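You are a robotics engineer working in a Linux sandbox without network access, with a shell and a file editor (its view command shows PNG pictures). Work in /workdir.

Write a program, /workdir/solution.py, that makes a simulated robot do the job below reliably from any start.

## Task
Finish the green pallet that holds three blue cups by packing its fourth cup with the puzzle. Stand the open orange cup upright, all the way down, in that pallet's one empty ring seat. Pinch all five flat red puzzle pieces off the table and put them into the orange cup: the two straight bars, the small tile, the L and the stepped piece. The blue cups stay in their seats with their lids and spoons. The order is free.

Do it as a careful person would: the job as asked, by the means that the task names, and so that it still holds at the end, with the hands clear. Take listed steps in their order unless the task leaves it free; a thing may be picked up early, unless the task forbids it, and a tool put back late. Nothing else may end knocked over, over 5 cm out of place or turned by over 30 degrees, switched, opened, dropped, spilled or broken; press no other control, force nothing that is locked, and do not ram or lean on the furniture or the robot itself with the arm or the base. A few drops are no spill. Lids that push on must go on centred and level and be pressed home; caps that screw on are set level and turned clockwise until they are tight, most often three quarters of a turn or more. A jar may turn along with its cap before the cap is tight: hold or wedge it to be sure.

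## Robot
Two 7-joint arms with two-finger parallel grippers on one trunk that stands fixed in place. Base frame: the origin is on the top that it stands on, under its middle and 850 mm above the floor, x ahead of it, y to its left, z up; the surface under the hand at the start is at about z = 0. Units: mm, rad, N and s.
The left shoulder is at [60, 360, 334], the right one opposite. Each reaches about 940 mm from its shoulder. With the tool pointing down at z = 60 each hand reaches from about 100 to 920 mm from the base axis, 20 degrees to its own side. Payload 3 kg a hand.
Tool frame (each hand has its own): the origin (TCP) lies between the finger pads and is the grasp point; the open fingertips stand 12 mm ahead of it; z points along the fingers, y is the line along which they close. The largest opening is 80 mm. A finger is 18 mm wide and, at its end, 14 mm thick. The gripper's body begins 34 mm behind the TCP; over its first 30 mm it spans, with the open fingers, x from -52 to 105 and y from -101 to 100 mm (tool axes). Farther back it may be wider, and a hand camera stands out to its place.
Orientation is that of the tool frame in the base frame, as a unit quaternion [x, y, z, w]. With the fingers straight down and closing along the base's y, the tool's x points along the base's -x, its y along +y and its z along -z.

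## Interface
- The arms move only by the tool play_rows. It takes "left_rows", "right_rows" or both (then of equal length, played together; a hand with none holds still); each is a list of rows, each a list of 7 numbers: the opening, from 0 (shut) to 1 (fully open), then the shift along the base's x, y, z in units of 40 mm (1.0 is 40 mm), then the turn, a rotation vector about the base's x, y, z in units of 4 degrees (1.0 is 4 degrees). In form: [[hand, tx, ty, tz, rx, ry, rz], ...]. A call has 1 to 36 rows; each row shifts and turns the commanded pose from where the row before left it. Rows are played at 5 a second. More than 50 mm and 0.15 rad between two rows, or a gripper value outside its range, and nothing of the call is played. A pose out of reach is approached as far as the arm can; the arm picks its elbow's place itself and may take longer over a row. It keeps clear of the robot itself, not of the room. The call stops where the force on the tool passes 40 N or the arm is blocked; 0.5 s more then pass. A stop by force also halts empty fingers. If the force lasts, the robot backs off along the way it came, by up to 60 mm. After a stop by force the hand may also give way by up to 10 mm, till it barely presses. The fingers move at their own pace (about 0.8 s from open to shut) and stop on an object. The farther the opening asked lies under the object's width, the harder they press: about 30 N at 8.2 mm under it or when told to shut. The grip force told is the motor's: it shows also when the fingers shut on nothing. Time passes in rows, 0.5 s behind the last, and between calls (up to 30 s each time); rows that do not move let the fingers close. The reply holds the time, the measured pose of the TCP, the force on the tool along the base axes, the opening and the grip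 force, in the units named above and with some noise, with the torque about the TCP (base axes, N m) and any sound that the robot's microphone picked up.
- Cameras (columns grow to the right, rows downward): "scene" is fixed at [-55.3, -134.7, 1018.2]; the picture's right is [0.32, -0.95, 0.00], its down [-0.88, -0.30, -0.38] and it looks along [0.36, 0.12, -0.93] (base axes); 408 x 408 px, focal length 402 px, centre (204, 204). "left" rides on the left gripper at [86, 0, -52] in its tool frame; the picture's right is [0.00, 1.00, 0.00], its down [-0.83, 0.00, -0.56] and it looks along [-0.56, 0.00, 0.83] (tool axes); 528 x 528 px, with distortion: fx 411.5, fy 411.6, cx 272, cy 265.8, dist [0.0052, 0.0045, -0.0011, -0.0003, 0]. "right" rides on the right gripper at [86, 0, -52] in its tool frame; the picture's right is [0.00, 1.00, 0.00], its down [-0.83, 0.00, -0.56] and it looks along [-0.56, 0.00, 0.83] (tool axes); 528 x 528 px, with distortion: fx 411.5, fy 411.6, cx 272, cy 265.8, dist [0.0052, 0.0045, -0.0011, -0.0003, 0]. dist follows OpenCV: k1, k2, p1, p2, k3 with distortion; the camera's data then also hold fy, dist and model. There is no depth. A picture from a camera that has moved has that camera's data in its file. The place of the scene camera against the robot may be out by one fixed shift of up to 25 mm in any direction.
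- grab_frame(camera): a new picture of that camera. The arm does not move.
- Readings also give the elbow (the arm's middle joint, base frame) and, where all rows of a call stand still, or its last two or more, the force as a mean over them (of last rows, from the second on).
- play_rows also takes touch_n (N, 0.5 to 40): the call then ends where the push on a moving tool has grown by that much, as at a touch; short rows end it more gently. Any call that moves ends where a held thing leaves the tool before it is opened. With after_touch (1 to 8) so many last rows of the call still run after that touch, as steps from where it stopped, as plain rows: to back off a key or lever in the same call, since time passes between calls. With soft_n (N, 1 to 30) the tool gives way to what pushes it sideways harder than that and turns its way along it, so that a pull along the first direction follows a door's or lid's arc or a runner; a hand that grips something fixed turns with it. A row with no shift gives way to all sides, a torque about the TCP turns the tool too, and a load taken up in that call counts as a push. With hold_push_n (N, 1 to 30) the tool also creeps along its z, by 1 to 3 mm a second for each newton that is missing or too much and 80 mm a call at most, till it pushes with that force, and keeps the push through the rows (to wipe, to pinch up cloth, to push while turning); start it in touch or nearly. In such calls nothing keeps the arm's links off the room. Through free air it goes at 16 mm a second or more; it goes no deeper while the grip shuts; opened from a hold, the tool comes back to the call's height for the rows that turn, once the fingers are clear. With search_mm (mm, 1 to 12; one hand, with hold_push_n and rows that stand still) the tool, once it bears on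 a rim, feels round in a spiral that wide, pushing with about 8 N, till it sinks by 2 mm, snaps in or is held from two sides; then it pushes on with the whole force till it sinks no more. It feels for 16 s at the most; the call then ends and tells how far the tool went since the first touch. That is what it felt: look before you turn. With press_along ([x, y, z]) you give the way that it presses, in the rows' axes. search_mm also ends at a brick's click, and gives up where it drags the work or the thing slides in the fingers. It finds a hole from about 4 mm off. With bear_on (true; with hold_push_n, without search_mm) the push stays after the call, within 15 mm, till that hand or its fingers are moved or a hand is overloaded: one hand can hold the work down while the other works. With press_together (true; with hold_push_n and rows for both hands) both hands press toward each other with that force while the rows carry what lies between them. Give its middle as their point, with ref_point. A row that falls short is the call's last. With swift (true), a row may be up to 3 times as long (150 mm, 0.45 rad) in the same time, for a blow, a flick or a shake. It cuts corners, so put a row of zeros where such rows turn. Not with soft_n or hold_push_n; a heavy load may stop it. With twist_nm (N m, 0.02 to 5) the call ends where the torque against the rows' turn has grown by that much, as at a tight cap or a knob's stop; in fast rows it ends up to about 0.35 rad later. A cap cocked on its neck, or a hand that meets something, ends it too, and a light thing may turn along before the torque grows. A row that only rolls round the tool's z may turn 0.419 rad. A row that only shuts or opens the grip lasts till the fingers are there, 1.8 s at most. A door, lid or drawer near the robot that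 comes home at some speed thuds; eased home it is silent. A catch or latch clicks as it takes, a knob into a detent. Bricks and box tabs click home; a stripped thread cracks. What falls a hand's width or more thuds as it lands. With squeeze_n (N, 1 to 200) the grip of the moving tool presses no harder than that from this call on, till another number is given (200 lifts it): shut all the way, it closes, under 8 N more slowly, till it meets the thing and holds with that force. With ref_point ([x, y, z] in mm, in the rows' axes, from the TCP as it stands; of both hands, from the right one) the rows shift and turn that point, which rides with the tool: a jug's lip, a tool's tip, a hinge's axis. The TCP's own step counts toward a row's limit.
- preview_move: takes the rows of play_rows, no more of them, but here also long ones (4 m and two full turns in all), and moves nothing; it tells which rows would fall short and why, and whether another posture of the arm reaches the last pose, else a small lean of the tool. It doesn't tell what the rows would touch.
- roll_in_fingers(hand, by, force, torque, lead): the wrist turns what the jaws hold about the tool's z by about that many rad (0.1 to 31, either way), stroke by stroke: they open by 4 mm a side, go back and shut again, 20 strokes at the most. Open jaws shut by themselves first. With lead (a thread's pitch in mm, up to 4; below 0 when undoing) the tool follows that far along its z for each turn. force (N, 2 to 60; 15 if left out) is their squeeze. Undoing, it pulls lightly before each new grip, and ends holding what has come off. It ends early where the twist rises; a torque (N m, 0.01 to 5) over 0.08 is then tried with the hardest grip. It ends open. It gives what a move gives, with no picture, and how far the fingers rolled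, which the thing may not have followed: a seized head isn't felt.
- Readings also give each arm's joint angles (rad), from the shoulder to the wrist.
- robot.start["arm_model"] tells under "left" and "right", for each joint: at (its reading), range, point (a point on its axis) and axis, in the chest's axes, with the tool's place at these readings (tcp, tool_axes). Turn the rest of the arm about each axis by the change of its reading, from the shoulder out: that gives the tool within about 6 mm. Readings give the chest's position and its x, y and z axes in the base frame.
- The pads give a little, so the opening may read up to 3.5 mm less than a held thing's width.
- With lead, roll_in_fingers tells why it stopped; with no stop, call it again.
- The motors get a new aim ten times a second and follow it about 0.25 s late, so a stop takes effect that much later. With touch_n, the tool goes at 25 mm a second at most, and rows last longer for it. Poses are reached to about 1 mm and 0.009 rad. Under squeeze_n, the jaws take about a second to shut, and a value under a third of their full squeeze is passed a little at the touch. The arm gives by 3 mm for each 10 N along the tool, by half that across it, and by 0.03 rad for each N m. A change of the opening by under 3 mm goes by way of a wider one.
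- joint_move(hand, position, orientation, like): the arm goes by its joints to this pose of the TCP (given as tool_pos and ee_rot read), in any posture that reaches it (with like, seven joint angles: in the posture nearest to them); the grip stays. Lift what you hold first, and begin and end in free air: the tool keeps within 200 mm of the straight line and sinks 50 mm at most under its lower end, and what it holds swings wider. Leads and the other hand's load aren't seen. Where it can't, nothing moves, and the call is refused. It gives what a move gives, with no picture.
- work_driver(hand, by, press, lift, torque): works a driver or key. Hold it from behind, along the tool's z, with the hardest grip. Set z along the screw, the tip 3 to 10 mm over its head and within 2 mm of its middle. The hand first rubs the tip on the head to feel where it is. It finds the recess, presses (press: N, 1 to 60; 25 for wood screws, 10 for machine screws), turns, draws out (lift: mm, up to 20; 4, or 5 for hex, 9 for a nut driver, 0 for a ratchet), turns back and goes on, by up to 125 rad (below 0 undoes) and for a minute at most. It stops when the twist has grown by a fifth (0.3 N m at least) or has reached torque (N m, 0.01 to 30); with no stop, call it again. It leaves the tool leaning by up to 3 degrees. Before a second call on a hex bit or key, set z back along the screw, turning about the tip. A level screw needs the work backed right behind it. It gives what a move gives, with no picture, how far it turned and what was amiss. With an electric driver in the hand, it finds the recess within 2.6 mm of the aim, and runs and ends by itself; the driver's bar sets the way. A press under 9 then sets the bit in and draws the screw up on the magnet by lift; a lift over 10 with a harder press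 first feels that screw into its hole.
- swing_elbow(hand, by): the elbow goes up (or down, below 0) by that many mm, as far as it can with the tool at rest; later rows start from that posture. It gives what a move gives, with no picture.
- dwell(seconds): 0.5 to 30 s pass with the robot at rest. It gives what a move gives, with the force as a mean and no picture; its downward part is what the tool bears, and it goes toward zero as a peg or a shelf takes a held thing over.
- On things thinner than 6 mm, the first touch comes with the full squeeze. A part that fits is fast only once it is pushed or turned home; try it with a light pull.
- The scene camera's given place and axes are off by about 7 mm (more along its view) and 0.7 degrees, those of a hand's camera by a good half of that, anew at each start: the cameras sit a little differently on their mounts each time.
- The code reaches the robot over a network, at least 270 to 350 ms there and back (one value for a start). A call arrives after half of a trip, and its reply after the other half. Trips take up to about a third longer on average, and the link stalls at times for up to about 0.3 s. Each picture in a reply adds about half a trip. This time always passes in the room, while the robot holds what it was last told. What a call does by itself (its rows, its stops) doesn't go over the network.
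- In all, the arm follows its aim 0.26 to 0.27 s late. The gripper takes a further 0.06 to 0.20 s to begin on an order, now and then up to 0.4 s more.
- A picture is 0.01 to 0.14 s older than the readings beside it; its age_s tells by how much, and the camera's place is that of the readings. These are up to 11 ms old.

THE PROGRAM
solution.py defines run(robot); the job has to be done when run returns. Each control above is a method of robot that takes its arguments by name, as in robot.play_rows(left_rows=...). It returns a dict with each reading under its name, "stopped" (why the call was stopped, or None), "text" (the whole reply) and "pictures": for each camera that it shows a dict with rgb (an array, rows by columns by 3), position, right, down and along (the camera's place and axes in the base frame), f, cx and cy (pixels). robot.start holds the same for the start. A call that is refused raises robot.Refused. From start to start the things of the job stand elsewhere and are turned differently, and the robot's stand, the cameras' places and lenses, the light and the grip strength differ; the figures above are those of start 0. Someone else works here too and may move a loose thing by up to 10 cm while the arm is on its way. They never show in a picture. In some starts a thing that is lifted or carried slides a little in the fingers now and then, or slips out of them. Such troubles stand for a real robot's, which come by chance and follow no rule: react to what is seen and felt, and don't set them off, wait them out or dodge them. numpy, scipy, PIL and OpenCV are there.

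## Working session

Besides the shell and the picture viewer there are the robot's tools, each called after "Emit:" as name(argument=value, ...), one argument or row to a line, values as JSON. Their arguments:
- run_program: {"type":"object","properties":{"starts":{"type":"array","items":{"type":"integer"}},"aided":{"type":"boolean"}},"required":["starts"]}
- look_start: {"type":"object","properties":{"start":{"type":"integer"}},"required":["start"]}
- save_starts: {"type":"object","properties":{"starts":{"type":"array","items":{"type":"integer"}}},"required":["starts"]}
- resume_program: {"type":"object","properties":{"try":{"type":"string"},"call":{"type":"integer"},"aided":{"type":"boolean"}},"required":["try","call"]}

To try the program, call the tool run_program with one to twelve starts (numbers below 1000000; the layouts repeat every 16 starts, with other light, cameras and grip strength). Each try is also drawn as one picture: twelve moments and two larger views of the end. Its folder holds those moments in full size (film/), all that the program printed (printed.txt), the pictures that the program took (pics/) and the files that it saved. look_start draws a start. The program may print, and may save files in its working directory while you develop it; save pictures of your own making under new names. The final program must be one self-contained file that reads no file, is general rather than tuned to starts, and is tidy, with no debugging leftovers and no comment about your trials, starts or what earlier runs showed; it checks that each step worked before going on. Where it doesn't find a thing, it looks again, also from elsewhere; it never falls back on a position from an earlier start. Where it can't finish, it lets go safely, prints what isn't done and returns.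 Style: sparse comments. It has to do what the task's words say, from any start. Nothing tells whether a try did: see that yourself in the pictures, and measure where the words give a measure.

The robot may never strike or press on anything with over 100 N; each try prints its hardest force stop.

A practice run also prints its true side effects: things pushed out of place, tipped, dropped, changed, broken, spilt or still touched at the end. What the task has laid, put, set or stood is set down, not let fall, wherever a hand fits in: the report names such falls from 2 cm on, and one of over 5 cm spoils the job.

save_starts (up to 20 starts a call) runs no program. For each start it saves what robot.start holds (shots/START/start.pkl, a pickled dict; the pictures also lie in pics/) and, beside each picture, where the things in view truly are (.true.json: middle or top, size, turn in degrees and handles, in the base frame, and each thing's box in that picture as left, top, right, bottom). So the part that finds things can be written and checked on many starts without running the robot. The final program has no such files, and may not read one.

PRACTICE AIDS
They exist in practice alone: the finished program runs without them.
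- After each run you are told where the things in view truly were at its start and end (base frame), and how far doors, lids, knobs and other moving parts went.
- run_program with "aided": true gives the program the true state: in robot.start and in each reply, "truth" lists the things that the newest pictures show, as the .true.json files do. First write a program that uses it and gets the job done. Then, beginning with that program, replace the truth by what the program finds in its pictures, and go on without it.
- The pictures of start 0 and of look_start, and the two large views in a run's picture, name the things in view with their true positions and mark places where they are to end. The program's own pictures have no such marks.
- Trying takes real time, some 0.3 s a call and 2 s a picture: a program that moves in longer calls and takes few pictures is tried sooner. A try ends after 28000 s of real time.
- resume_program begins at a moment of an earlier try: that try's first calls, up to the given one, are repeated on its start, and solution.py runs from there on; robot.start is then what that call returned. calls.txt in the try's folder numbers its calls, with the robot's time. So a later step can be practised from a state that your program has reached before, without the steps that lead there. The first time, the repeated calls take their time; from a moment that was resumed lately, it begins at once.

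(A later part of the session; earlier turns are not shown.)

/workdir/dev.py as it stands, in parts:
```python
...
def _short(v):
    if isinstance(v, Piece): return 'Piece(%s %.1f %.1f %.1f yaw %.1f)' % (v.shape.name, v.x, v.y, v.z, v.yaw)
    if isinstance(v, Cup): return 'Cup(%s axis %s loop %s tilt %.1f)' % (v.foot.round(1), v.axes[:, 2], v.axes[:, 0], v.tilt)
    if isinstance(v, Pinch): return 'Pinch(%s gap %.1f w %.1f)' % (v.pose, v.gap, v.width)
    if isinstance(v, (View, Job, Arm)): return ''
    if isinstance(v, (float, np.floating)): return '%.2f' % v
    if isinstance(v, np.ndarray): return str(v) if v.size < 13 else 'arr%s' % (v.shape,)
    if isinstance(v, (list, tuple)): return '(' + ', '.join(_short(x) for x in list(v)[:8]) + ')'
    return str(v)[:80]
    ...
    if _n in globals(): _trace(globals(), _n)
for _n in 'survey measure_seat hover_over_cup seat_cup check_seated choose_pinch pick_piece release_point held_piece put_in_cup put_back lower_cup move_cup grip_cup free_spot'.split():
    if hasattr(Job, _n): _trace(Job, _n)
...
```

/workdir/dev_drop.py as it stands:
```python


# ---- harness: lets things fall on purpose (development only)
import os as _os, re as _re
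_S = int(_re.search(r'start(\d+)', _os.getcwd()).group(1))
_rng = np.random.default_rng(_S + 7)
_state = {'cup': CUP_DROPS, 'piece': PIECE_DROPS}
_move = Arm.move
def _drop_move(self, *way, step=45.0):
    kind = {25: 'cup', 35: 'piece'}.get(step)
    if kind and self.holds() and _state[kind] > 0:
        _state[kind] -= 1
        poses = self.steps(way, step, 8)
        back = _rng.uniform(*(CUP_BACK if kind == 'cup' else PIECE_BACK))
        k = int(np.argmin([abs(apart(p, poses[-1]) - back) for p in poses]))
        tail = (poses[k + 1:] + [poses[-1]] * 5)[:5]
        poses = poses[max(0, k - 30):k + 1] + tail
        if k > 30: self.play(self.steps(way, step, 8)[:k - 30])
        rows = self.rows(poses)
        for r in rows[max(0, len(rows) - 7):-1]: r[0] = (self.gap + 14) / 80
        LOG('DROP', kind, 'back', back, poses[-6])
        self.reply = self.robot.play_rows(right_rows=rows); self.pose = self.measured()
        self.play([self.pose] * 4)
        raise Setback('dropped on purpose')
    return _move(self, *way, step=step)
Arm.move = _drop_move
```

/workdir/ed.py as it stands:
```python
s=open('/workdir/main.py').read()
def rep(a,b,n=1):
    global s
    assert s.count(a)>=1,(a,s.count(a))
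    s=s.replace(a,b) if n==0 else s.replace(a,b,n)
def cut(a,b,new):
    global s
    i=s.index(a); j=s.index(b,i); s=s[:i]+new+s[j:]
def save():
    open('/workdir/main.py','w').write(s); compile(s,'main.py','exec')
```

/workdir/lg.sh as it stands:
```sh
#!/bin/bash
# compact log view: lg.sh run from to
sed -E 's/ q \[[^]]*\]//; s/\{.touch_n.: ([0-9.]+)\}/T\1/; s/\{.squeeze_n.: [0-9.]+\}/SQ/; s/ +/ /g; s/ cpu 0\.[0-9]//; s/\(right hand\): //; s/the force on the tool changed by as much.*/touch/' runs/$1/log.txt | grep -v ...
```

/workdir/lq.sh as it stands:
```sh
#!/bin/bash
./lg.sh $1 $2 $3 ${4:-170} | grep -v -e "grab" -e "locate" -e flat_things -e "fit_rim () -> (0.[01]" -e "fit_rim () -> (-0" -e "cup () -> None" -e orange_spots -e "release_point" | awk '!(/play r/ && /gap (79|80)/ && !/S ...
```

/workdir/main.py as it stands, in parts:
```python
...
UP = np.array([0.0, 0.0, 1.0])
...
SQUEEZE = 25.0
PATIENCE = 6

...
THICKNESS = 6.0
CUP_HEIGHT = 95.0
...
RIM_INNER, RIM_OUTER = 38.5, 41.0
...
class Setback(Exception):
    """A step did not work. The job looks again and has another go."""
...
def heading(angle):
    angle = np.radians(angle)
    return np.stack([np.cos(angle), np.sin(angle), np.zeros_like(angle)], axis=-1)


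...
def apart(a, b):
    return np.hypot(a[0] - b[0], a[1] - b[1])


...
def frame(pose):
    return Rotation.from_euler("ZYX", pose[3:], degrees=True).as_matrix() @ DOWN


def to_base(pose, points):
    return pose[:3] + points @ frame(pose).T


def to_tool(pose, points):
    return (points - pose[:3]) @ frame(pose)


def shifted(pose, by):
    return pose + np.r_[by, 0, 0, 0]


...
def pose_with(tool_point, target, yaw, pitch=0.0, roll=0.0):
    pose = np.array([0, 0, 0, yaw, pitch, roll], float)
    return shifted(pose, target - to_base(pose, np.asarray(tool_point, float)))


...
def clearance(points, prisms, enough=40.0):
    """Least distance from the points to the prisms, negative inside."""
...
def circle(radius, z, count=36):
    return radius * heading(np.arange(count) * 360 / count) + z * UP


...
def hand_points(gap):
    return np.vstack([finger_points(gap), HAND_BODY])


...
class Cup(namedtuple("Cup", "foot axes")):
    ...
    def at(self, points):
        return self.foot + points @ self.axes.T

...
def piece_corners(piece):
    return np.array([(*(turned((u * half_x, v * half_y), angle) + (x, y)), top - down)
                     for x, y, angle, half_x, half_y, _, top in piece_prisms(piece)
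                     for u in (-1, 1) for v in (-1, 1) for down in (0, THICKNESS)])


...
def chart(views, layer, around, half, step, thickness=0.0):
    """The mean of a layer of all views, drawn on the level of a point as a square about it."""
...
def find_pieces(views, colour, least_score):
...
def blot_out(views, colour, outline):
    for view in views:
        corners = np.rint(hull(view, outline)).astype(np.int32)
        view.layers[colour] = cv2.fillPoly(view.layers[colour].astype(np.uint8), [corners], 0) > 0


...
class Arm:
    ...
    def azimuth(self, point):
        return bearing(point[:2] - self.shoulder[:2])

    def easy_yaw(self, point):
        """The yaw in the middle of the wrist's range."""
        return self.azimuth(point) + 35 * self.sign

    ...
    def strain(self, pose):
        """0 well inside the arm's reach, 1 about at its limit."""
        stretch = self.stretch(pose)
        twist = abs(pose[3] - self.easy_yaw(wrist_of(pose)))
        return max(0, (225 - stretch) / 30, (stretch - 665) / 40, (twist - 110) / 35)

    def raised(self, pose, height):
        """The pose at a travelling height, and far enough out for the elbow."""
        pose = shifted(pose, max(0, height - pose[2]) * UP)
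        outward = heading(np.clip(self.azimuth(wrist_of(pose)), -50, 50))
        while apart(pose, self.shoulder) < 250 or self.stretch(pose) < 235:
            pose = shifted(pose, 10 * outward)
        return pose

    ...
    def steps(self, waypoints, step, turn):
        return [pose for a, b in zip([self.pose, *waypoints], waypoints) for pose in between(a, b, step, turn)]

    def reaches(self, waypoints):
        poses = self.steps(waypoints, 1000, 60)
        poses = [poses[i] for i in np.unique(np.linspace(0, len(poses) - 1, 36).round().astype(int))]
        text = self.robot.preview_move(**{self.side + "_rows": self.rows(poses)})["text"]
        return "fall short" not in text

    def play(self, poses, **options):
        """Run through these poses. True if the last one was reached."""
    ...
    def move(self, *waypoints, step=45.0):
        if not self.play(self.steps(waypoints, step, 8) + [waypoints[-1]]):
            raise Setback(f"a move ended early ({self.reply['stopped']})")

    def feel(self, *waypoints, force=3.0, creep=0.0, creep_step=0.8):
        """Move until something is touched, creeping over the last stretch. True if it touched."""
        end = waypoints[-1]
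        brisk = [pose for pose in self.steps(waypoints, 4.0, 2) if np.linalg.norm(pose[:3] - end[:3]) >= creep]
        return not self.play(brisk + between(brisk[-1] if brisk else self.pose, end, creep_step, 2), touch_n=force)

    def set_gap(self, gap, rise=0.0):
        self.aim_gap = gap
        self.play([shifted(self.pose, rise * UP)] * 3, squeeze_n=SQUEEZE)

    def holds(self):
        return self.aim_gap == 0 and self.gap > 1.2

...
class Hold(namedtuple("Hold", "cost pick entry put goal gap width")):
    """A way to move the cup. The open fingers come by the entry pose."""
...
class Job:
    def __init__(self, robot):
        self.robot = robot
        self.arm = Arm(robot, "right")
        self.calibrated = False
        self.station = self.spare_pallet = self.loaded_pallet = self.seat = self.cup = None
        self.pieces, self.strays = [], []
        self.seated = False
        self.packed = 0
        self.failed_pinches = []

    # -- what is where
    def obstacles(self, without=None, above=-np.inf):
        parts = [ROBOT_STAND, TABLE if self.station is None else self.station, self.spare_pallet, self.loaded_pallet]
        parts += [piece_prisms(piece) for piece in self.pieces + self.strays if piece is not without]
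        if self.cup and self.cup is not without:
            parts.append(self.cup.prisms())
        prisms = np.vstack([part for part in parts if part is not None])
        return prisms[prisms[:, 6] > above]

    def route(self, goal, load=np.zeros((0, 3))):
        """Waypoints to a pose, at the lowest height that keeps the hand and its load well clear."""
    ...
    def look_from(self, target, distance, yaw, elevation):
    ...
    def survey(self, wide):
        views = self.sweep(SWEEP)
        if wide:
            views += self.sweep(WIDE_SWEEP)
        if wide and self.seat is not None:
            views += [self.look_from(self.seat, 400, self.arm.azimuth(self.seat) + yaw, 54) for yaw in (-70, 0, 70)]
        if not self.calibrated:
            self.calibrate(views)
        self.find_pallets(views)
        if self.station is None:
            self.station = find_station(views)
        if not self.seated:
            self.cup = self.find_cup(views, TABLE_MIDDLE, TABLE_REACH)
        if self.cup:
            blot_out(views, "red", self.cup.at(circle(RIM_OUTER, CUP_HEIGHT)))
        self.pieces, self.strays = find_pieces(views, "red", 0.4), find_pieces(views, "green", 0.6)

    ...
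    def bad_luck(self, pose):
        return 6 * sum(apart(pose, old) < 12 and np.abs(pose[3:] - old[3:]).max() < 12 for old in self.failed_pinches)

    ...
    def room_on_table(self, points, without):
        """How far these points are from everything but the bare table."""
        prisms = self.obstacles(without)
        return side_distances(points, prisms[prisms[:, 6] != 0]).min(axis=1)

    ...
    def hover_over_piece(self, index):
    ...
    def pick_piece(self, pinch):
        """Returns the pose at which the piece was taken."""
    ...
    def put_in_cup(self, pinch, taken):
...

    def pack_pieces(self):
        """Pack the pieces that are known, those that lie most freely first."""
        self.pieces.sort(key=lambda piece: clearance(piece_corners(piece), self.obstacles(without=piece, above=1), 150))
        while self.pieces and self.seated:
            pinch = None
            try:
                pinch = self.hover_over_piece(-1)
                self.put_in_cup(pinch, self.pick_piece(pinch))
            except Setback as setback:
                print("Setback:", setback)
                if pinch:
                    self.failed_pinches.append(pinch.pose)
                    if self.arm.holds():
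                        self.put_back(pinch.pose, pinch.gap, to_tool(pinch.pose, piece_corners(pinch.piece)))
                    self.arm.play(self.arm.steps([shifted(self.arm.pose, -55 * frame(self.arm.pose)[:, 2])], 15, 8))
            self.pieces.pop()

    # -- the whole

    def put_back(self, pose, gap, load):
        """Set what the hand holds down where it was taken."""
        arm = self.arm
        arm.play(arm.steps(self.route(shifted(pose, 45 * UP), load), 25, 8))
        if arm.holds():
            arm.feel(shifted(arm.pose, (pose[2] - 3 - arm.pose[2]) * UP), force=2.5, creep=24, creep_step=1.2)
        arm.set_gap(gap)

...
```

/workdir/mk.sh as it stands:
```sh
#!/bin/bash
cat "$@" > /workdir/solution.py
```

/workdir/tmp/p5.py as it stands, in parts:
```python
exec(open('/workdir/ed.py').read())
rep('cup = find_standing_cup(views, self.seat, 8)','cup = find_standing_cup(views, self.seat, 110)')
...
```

```bash
cd /workdir; cat > tmp/p6.py <<'E'
exec(open('/workdir/ed.py').read())
rep('PATIENCE = 6','PATIENCE = 10')
rep('find_pieces(views, "red", 0.4)','find_pieces(views, "red", 0.1)')
rep('''        self.failed_pinches = []
''','''        self.failed_pinches, self.trouble_spots = [], []
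''')
cut('    def pack_pieces(self):','    # -- the whole','''    def pack_piece(self):
        pinch = self.hover_over_piece(-1)
        try:
            self.put_in_cup(pinch, self.pick_piece(pinch))
        except Setback:
            self.failed_pinches.append(pinch.pose)
            if self.arm.holds():
                self.put_back(pinch.pose, pinch.gap, to_tool(pinch.pose, piece_corners(pinch.piece)))
            self.arm.withdraw()
            raise

    def red_patch(self, piece):
        """Points on the top of all that is red about a piece."""
        top = np.array([piece.x, piece.y, piece.z + THICKNESS])
        views = [self.look_from(top, 350, self.arm.azimuth(top) + yaw, elevation)
                 for yaw, elevation in ((-30, 64), (15, 88), (60, 64))]
        blot_out(views, "red", self.cup.at(circle(RIM_OUTER, CUP_HEIGHT)))
        rows, columns = np.nonzero(cv2.erode(chart(views, "red", top, 40, 1.0), np.ones((3, 3))) > 0.3)
        return top + np.c_[columns - 40, rows - 40, np.zeros(len(rows))]

    def drag_options(self, piece, patch):
        """(cost, pose, shift) of the ways to press on an end of a patch and draw it toward the bare table."""
        tips = [(pitch, x) for pitch in (0, 8, -8, 15, -15) for x in (0, 6, -6)] + [(28, -8), (-25, 8), (42, -8)]
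        for direction in range(0, 360, 20):
            along, shift = patch @ heading(direction), 60 * heading(direction)
            spot = patch[along > along.max() - 9].mean(axis=0)
            room = self.room_on_table(spot + np.outer([0.3, 0.6, 1], shift), piece)
            crowding = np.maximum([20, 35, 70] - room, 0).sum() / 4
            for turn, (pitch, x) in itertools.product(range(-120, 121, 15), tips):
                pose = pose_with([x, 0, 12], spot, self.arm.easy_yaw(spot) + turn, pitch)
                yield crowding + abs(pitch) / 8 + abs(x) / 3 + abs(turn) / 90 + self.bad_luck(pose), pose, shift

    def drag_piece(self, piece):
        """Draw a piece that cannot be pinched out into the open, with the shut fingertips."""
        arm, patch = self.arm, self.red_patch(piece)
        if len(patch) < 30 or piece.z > 45:
            raise Setback("no piece to draw out is in sight")
        prisms, points = self.obstacles(without=piece, above=piece.z + THICKNESS + 1), hand_points(0)
        arm.aim_gap = 0
        for _, pose, shift in sorted(self.drag_options(piece, patch), key=lambda option: option[0]):
            hover, end = shifted(pose, -52 * frame(pose)[:, 2] + 8 * UP), shifted(pose, shift)
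            stops = [pose, hover, arm.raised(hover, 160), (pose + end) / 2, end]
            if all(arm.strain(stop) < 1.2 and clearance(to_base(stop, points), prisms) > 2 for stop in stops):
                if arm.reaches(self.route(hover) + [pose, end]):
                    break
        else:
            raise Setback("the fingertips cannot get at the piece")
        self.failed_pinches.append(pose)
        arm.move(*self.route(hover))
        if arm.feel(shifted(pose, 8 * UP), shifted(pose, -4 * UP), creep=12):
            arm.play(arm.steps([shifted(arm.pose, shift)], 4, 8), hold_push_n=5, press_along=[0, 0, -1])
        arm.withdraw()

    def pack_pieces(self):
        """Pack the pieces that are known, those that lie most freely first."""
        self.pieces.sort(key=lambda piece: clearance(piece_corners(piece), self.obstacles(without=piece, above=1), 150))
        while self.pieces and self.seated:
            piece = self.pieces[-1]
            tries = sum(apart(piece[1:], spot) < 20 for spot in self.trouble_spots)
            self.trouble_spots.append(piece[1:3])
            try:
                if tries and tries % 2 == 0:
                    self.drag_piece(piece)
                else:
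                    self.pack_piece()
                    self.trouble_spots.pop()
            except Setback as setback:
                print("Setback:", setback)
            self.pieces.pop()

''')
rep('''    def set_gap(self, gap, rise=0.0):''','''    def withdraw(self):
        self.play(self.steps([shifted(self.pose, -55 * frame(self.pose)[:, 2])], 15, 8))

    def set_gap(self, gap, rise=0.0):''')
save()
E
python3 tmp/p6.py; sed -i 's/grip_cup free_spot/grip_cup free_spot red_patch drag_piece/' dev.py; python3 - <<'E'
s=open('/workdir/dev.py').read()
s=s.replace("    if isinstance(v, (View, Job, Arm))","    if isinstance(v, Hold): return 'Hold(%.0f %s -> %s gap %.0f w %.0f)' % (v.cost, v.pick.round(), v.put.round(), v.gap, v.width)\n    if isinstance(v, (View, Job, Arm))")
open('/workdir/dev.py','w').write(s)
E
./mk.sh main.py dev.py; grep -n "^ *\(187\|188\|189\|200\|201\) " runs/015_start0/calls.txt;  cp main.py tmp/main_v017.py
```

```text
187:187 502.2 s play_rows
188:188 503.9 s play_rows
189:189 505.1 s preview_move
200:200 532.4 s play_rows
201:201 532.7 s grab_frame
```

Emit:
resume_program(
  try="015_start8",
  call=241,
)

```text
start 8: the program ran to its end; ended at 1386 s after 290 calls; force stops 2, the hardest at 40 N; side effects: cup tipped; cup tipped; cup was pushed out of place; spoon was pushed out of place; pallet was pushed out of place; cup was pushed out of place; picture: runs/017_start8/film.png
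truly, at the start (base frame, mm): cup middle [340.0, -17.0, 48.0], turned -20.0 degrees; loaded pallet front right seat top [398.0, 140.0, 27.0], turned -90.0 degrees; L-shaped puzzle piece middle [527.0, -392.0, 3.0], turned -143.0 degrees; stepped puzzle piece middle [398.0, -217.0, 3.0], turned 116.0 degrees; puzzle tile middle [393.0, -402.0, 3.0], turned -134.0 degrees; puzzle bar middle [444.0, -333.0, 3.0], turned 169.0 degrees; puzzle bar middle [530.0, -289.0, 3.0], turned -86.0 degrees; coffee spoon middle [541.0, 102.0, 92.0], turned -66.0 degrees; lid stopper middle [500.0, 130.0, 131.0], turned to 0.0 degrees (shut 0.0, open 80.0); cup lid middle [515.0, 143.0, 119.0], turned -54.0 degrees; lid stopper middle [523.0, 235.0, 131.0], turned to 0.0 degrees (shut 0.0, open 80.0); cup middle [517.0, 134.0, 75.0], turned -54.0 degrees; cup lid middle [510.0, 248.0, 119.0], turned 74.0 degrees; suction tool middle [525.0, -608.0, 60.0], turned -152.0 degrees; cup lid middle [395.0, 244.0, 119.0], turned 141.0 degrees; lid stopper middle [404.0, 263.0, 131.0], turned to 0.0 degrees (shut 0.0, open 80.0)
truly, at the end (base frame, mm): loaded pallet front right seat top [399.0, 209.0, 27.0], turned -72.0 degrees; L-shaped puzzle piece middle [527.0, -392.0, 3.0], turned -143.0 degrees; stepped puzzle piece middle [398.0, -217.0, 3.0], turned 116.0 degrees; puzzle tile middle [393.0, -402.0, 3.0], turned -134.0 degrees; puzzle bar middle [465.0, -403.0, 3.0], turned -167.0 degrees; puzzle bar middle [530.0, -289.0, 3.0], turned -86.0 degrees; lid stopper middle [368.0, 326.0, 131.0], turned to 0.0 degrees (shut 0.0, open 80.0); cup lid middle [365.0, 306.0, 119.0], turned 158.0 degrees; coffee spoon middle [323.0, 326.0, 92.0], turned 141.0 degrees; coffee spoon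 middle [479.0, 347.0, 129.0], turned -72.0 degrees; cup middle [359.0, 312.0, 75.0], turned 158.0 degrees; cup lid middle [485.0, 300.0, 97.0], turned 89.0 degrees; cup middle [472.0, 341.0, 85.0], turned 89.0 degrees; lid stopper middle [504.0, 291.0, 92.0], turned to -0.0 degrees (shut 0.0, open 80.0); cup pallet middle [436.0, 277.0, 25.0], turned -72.0 degrees; puzzle tray middle [220.0, 470.0, 6.0], turned -88.0 degrees
truly, parts that move: lid stopper turns from 0 (shut) to 80 (open) degrees: 0 at the start, 0 to 0 on the way, 0 at the end; lid stopper turns from 0 (shut) to 80 (open) degrees: 0 at the start, 0 to 0 on the way, 0 at the end; lid stopper turns from 0 (shut) to 80 (open) degrees: 0 at the start, 0 to 0 on the way, 0 at the end; lid stopper turns from 0 (shut) to 80 (open) degrees: 0 at the start, 0 to 0 on the way, 0 at the end; lid stopper turns from 0 (shut) to 80 (open) degrees: 0 at the start, 0 to 0 on the way, 0 at the end; lid stopper turns from 0 (shut) to 80 (open) degrees: 0 at the start, 0 to 0 on the way, 0 at the end; lid stopper turns from 0 (shut) to 80 (open) degrees: 0 at the start, 0 to 0 on the way, 0 at the end; lid stopper turns from 0 (shut) to 80 (open) degrees: 0 at the start, 0 to 0 on the way, 0 at the end
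Setback: the three blue cups are not where they were
Setback: the fourth seat does not look empty
Setback: the fourth seat does not look empty
Setback: the fourth seat does not look empty
Setback: the fourth seat does not look empty
Setback: the fourth seat does not look empty
Setback: the fourth seat does not look empty
Setback: the fourth seat does not look empty
Setback: the fourth seat does not look empty
Not done: the orange cup does not stand in its seat.
Not done: only 0 of 5 red pieces were seen going into the cup.
```

Emit:
resume_program(
  try="015_start0",
  call=201,
)

```text
start 0: the program ran to its end; ended at 1017 s after 220 calls; force stops 0; side effects: none; picture: runs/018_start0/film.png
truly, at the start (base frame, mm): cup middle [215.0, -57.0, 48.0], turned -48.0 degrees; loaded pallet front right seat top [239.0, 119.0, 27.0], turned -45.0 degrees; L-shaped puzzle piece middle [339.0, -80.0, 3.0], turned 62.0 degrees; stepped puzzle piece middle [397.0, -428.0, 3.0], turned -162.0 degrees; puzzle tile middle [378.0, -284.0, 3.0], turned -159.0 degrees; puzzle bar middle [497.0, -67.0, 3.0], turned -164.0 degrees; puzzle bar middle [562.0, -218.0, 3.0], turned -25.0 degrees; coffee spoon middle [367.0, 193.0, 92.0], turned -21.0 degrees; lid stopper middle [318.0, 183.0, 131.0], turned to 0.0 degrees (shut 0.0, open 80.0); cup lid middle [320.0, 204.0, 119.0], turned -9.0 degrees; cup middle [327.0, 199.0, 75.0], turned -9.0 degrees; cup pallet middle [569.0, -498.0, 25.0], turned -45.0 degrees; puzzle tile middle [336.0, -237.0, 3.0], turned -45.0 degrees; lid stopper middle [260.0, 275.0, 131.0], turned to 0.0 degrees (shut 0.0, open 80.0); cup lid middle [242.0, 275.0, 119.0], turned 119.0 degrees; cup lid middle [163.0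, 191.0, 119.0], turned -174.0 degrees
truly, at the end (base frame, mm): cup middle [248.0, 119.0, 75.0], turned 9.0 degrees; loaded pallet front right seat top [239.0, 119.0, 27.0], turned -45.0 degrees; L-shaped puzzle piece middle [244.0, 115.0, 55.0], turned 98.0 degrees; stepped puzzle piece middle [238.0, 119.0, 38.0], turned -86.0 degrees; puzzle tile middle [240.0, 112.0, 43.0], turned -89.0 degrees; puzzle bar middle [238.0, 115.0, 49.0], turned -85.0 degrees; puzzle bar middle [240.0, 113.0, 61.0], turned 139.0 degrees; lid stopper middle [318.0, 183.0, 131.0], turned to 0.0 degrees (shut 0.0, open 80.0); cup lid middle [320.0, 204.0, 119.0], turned -9.0 degrees; cup lid middle [163.0, 191.0, 119.0], turned -174.0 degrees; lid stopper middle [157.0, 210.0, 131.0], turned to 0.0 degrees (shut 0.0, open 80.0); coffee spoon middle [366.0, 193.0, 92.0], turned -17.0 degrees; lid stopper middle [260.0, 275.0, 131.0], turned to 0.0 degrees (shut 0.0, open 80.0); coffee spoon middle [115.0, 189.0, 92.0], turned 178.0 degrees; cup lid middle [242.0, 275.0, 119.0], turned 119.0 degrees; cup middle [327.0, 199.0, 75.0], turned -9.0 degrees
truly, parts that move: lid stopper turns from 0 (shut) to 80 (open) degrees: 0 at the start, 0 to 0 on the way, 0 at the end; lid stopper turns from 0 (shut) to 80 (open) degrees: 0 at the start, 0 to 0 on the way, 0 at the end; lid stopper turns from 0 (shut) to 80 (open) degrees: 0 at the start, 0 to 0 on the way, 0 at the end; lid stopper turns from 0 (shut) to 80 (open) degrees: 0 at the start, 0 to 0 on the way, 0 at the end
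Setback: the fingers touched something above the piece's foot
Not done: only 3 of 5 red pieces were seen going into the cup.
```

```bash
ls -t /workdir/runs | head -3
```

```text
018_start0
017_start8
016_start101
```

```bash
cd /workdir; head -3 runs/017_start8/log.txt | cut -c1-200; grep -m3 -e "locate (blue" -e STOP runs/017_start8/log.txt | cut -c1-200; grep -c STOP runs/017_start8/log.txt; sed -n '1p;100p;241p;242p' runs/017_start8/calls.txt; sed -n '100p;241p' runs/015_start8/calls.txt; ./lq.sh 018_start0 1 400 150 | grep -e "!!" -e drag -e patch -e hold_push -e "fit_piece" -e "put_in_cup ()" | head -30
```

```text
[  1   649s  509r] play l 4  [260.4 380.  559.9] [0.1 0.  0. ] F [-0.4, 0.1, -0.8] gap 80.2 q [ 0.33 -1.05 -0.17  2.27 -0.15  1.91  0.2 ] 
[  1   649s  509r] >> survey
[  2   651s  510r] play r 2  [514.7 331.2 294.4] [161.5   3.2 -10.1] F [-0.6, 0.0, 0.5] gap 20.8 q [-1.91 -1.26  1.99  0.44  1.09  1.5  -1.99] 
[ 27   700s  567r]    locate (blue) -> (0.50, 1, [344.29 190.02  79.75]) cpu 2.5
[ 77   819s  711r]    locate (blue) -> (0.48, 1, [487.95 398.31 260.45]) cpu 3.8
[ 96   907s  815r] play r 34 {'touch_n': 2.5} [315.6 112.6  90.7] [146.1 -25.8   9.3] F [0.6, 0.0, -0.5] gap 4.3 q [ 0.07  0.72  0.9   2.14 -0.17  0.75 -1.56] STOP stopped in row 29 (right hand): the 
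1
1 3.4 s play_rows
100 286.6 s play_rows
241 647.4 s grab_frame
242 649.4 s play_rows
100 291.1 s play_rows
241 658.8 s grab_frame
26 fit_piece () -> (0.66, Piece(L 332.5 -5.9 0.0 yaw 75.5))
26 fit_piece () -> (0.88, Piece(bar 373.5 22.6 0.0 yaw 246.7))
26 fit_piece () -> (0.86, Piece(tile 336.2 -236.7 0.0 yaw 315.0))
26 fit_piece () -> (0.08, Piece(bar 796.7 -273.5 0.0 yaw 244.4))
26 fit_piece () -> (0.06, Piece(bar 796.0 -299.9 0.0 yaw 285.4))
33 fit_piece () -> (0.89, Piece(bar 372.7 22.2 0.0 yaw 247.5))
46 fit_piece () -> (0.75, Piece(L 333.5 -1.8 0.0 yaw 74.1))
49 fit_piece () -> (0.75, Piece(L 333.4 -2.3 0.0 yaw 74.3))
50 !! pick_piece the fingers touched something above the piece's foot
97 fit_piece () -> (0.74, Piece(L 333.0 -6.5 4.0 yaw 74.5))
97 fit_piece () -> (0.86, Piece(tile 336.3 -236.9 0.0 yaw 314.9))
100 fit_piece () -> (0.76, Piece(L 332.7 -4.5 4.0 yaw 74.8))
156 fit_piece () -> (0.90, Piece(bar 334.4 -20.8 0.0 yaw 299.5))
156 fit_piece () -> (0.86, Piece(tile 336.3 -236.9 0.0 yaw 315.3))
156 fit_piece () -> (0.05, Piece(bar 742.0 -296.1 82.0 yaw 242.1))
159 fit_piece () -> (0.92, Piece(bar 333.8 -21.4 0.0 yaw 299.3))
215 fit_piece () -> (0.86, Piece(tile 336.4 -236.9 0.0 yaw 315.1))
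215 fit_piece () -> (0.06, Piece(bar 806.1 -311.8 -10.0 yaw 339.9))
```

View /workdir/runs/017_start8/film.png

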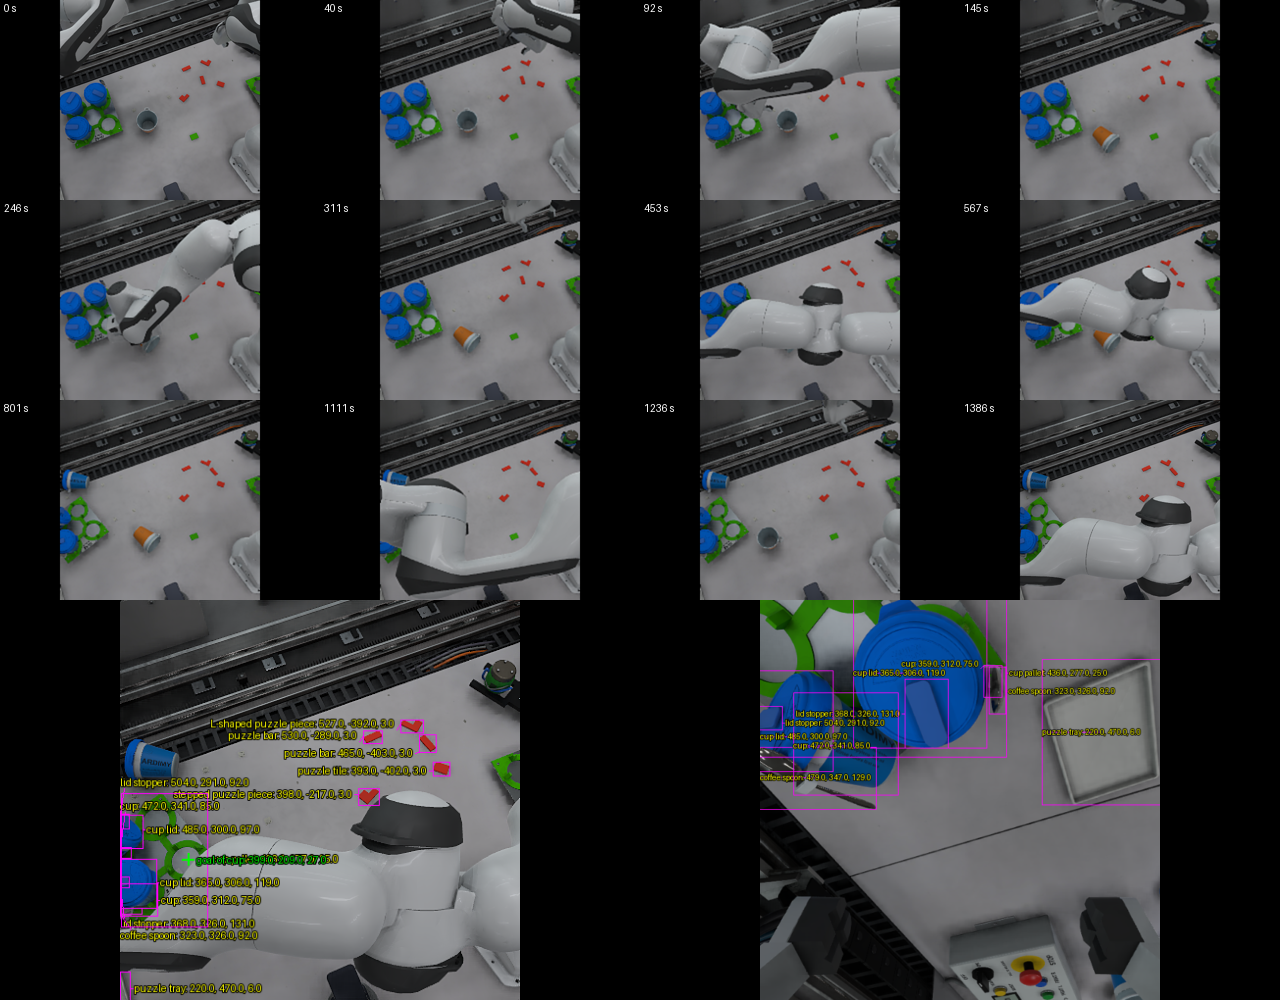

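```bash
cd /workdir; sed -i 's/find_pieces(views, "red", 0.1)/find_pieces(views, "red", 0.15)/' main.py; cat > tmp/cfg.py <<'E'

import os as _os, re as _re
_S = int(_re.search(r'start(\d+)', _os.getcwd()).group(1))
if _S < 300:
    CUP_DROPS=0; PIECE_DROPS=5; CUP_BACK=(0,110); PIECE_BACK=(45,90)
else:
    CUP_DROPS=2; PIECE_DROPS=0; CUP_BACK=(15,110); PIECE_BACK=(45,90)
    def _end(self): raise RuntimeError('cup test over')
    _pp = Job.pack_pieces
    Job.pack_pieces = lambda self: _end(self) if self.seated else None
E
./mk.sh main.py dev.py tmp/cfg.py dev_drop.py
```

```text
(no output)
```

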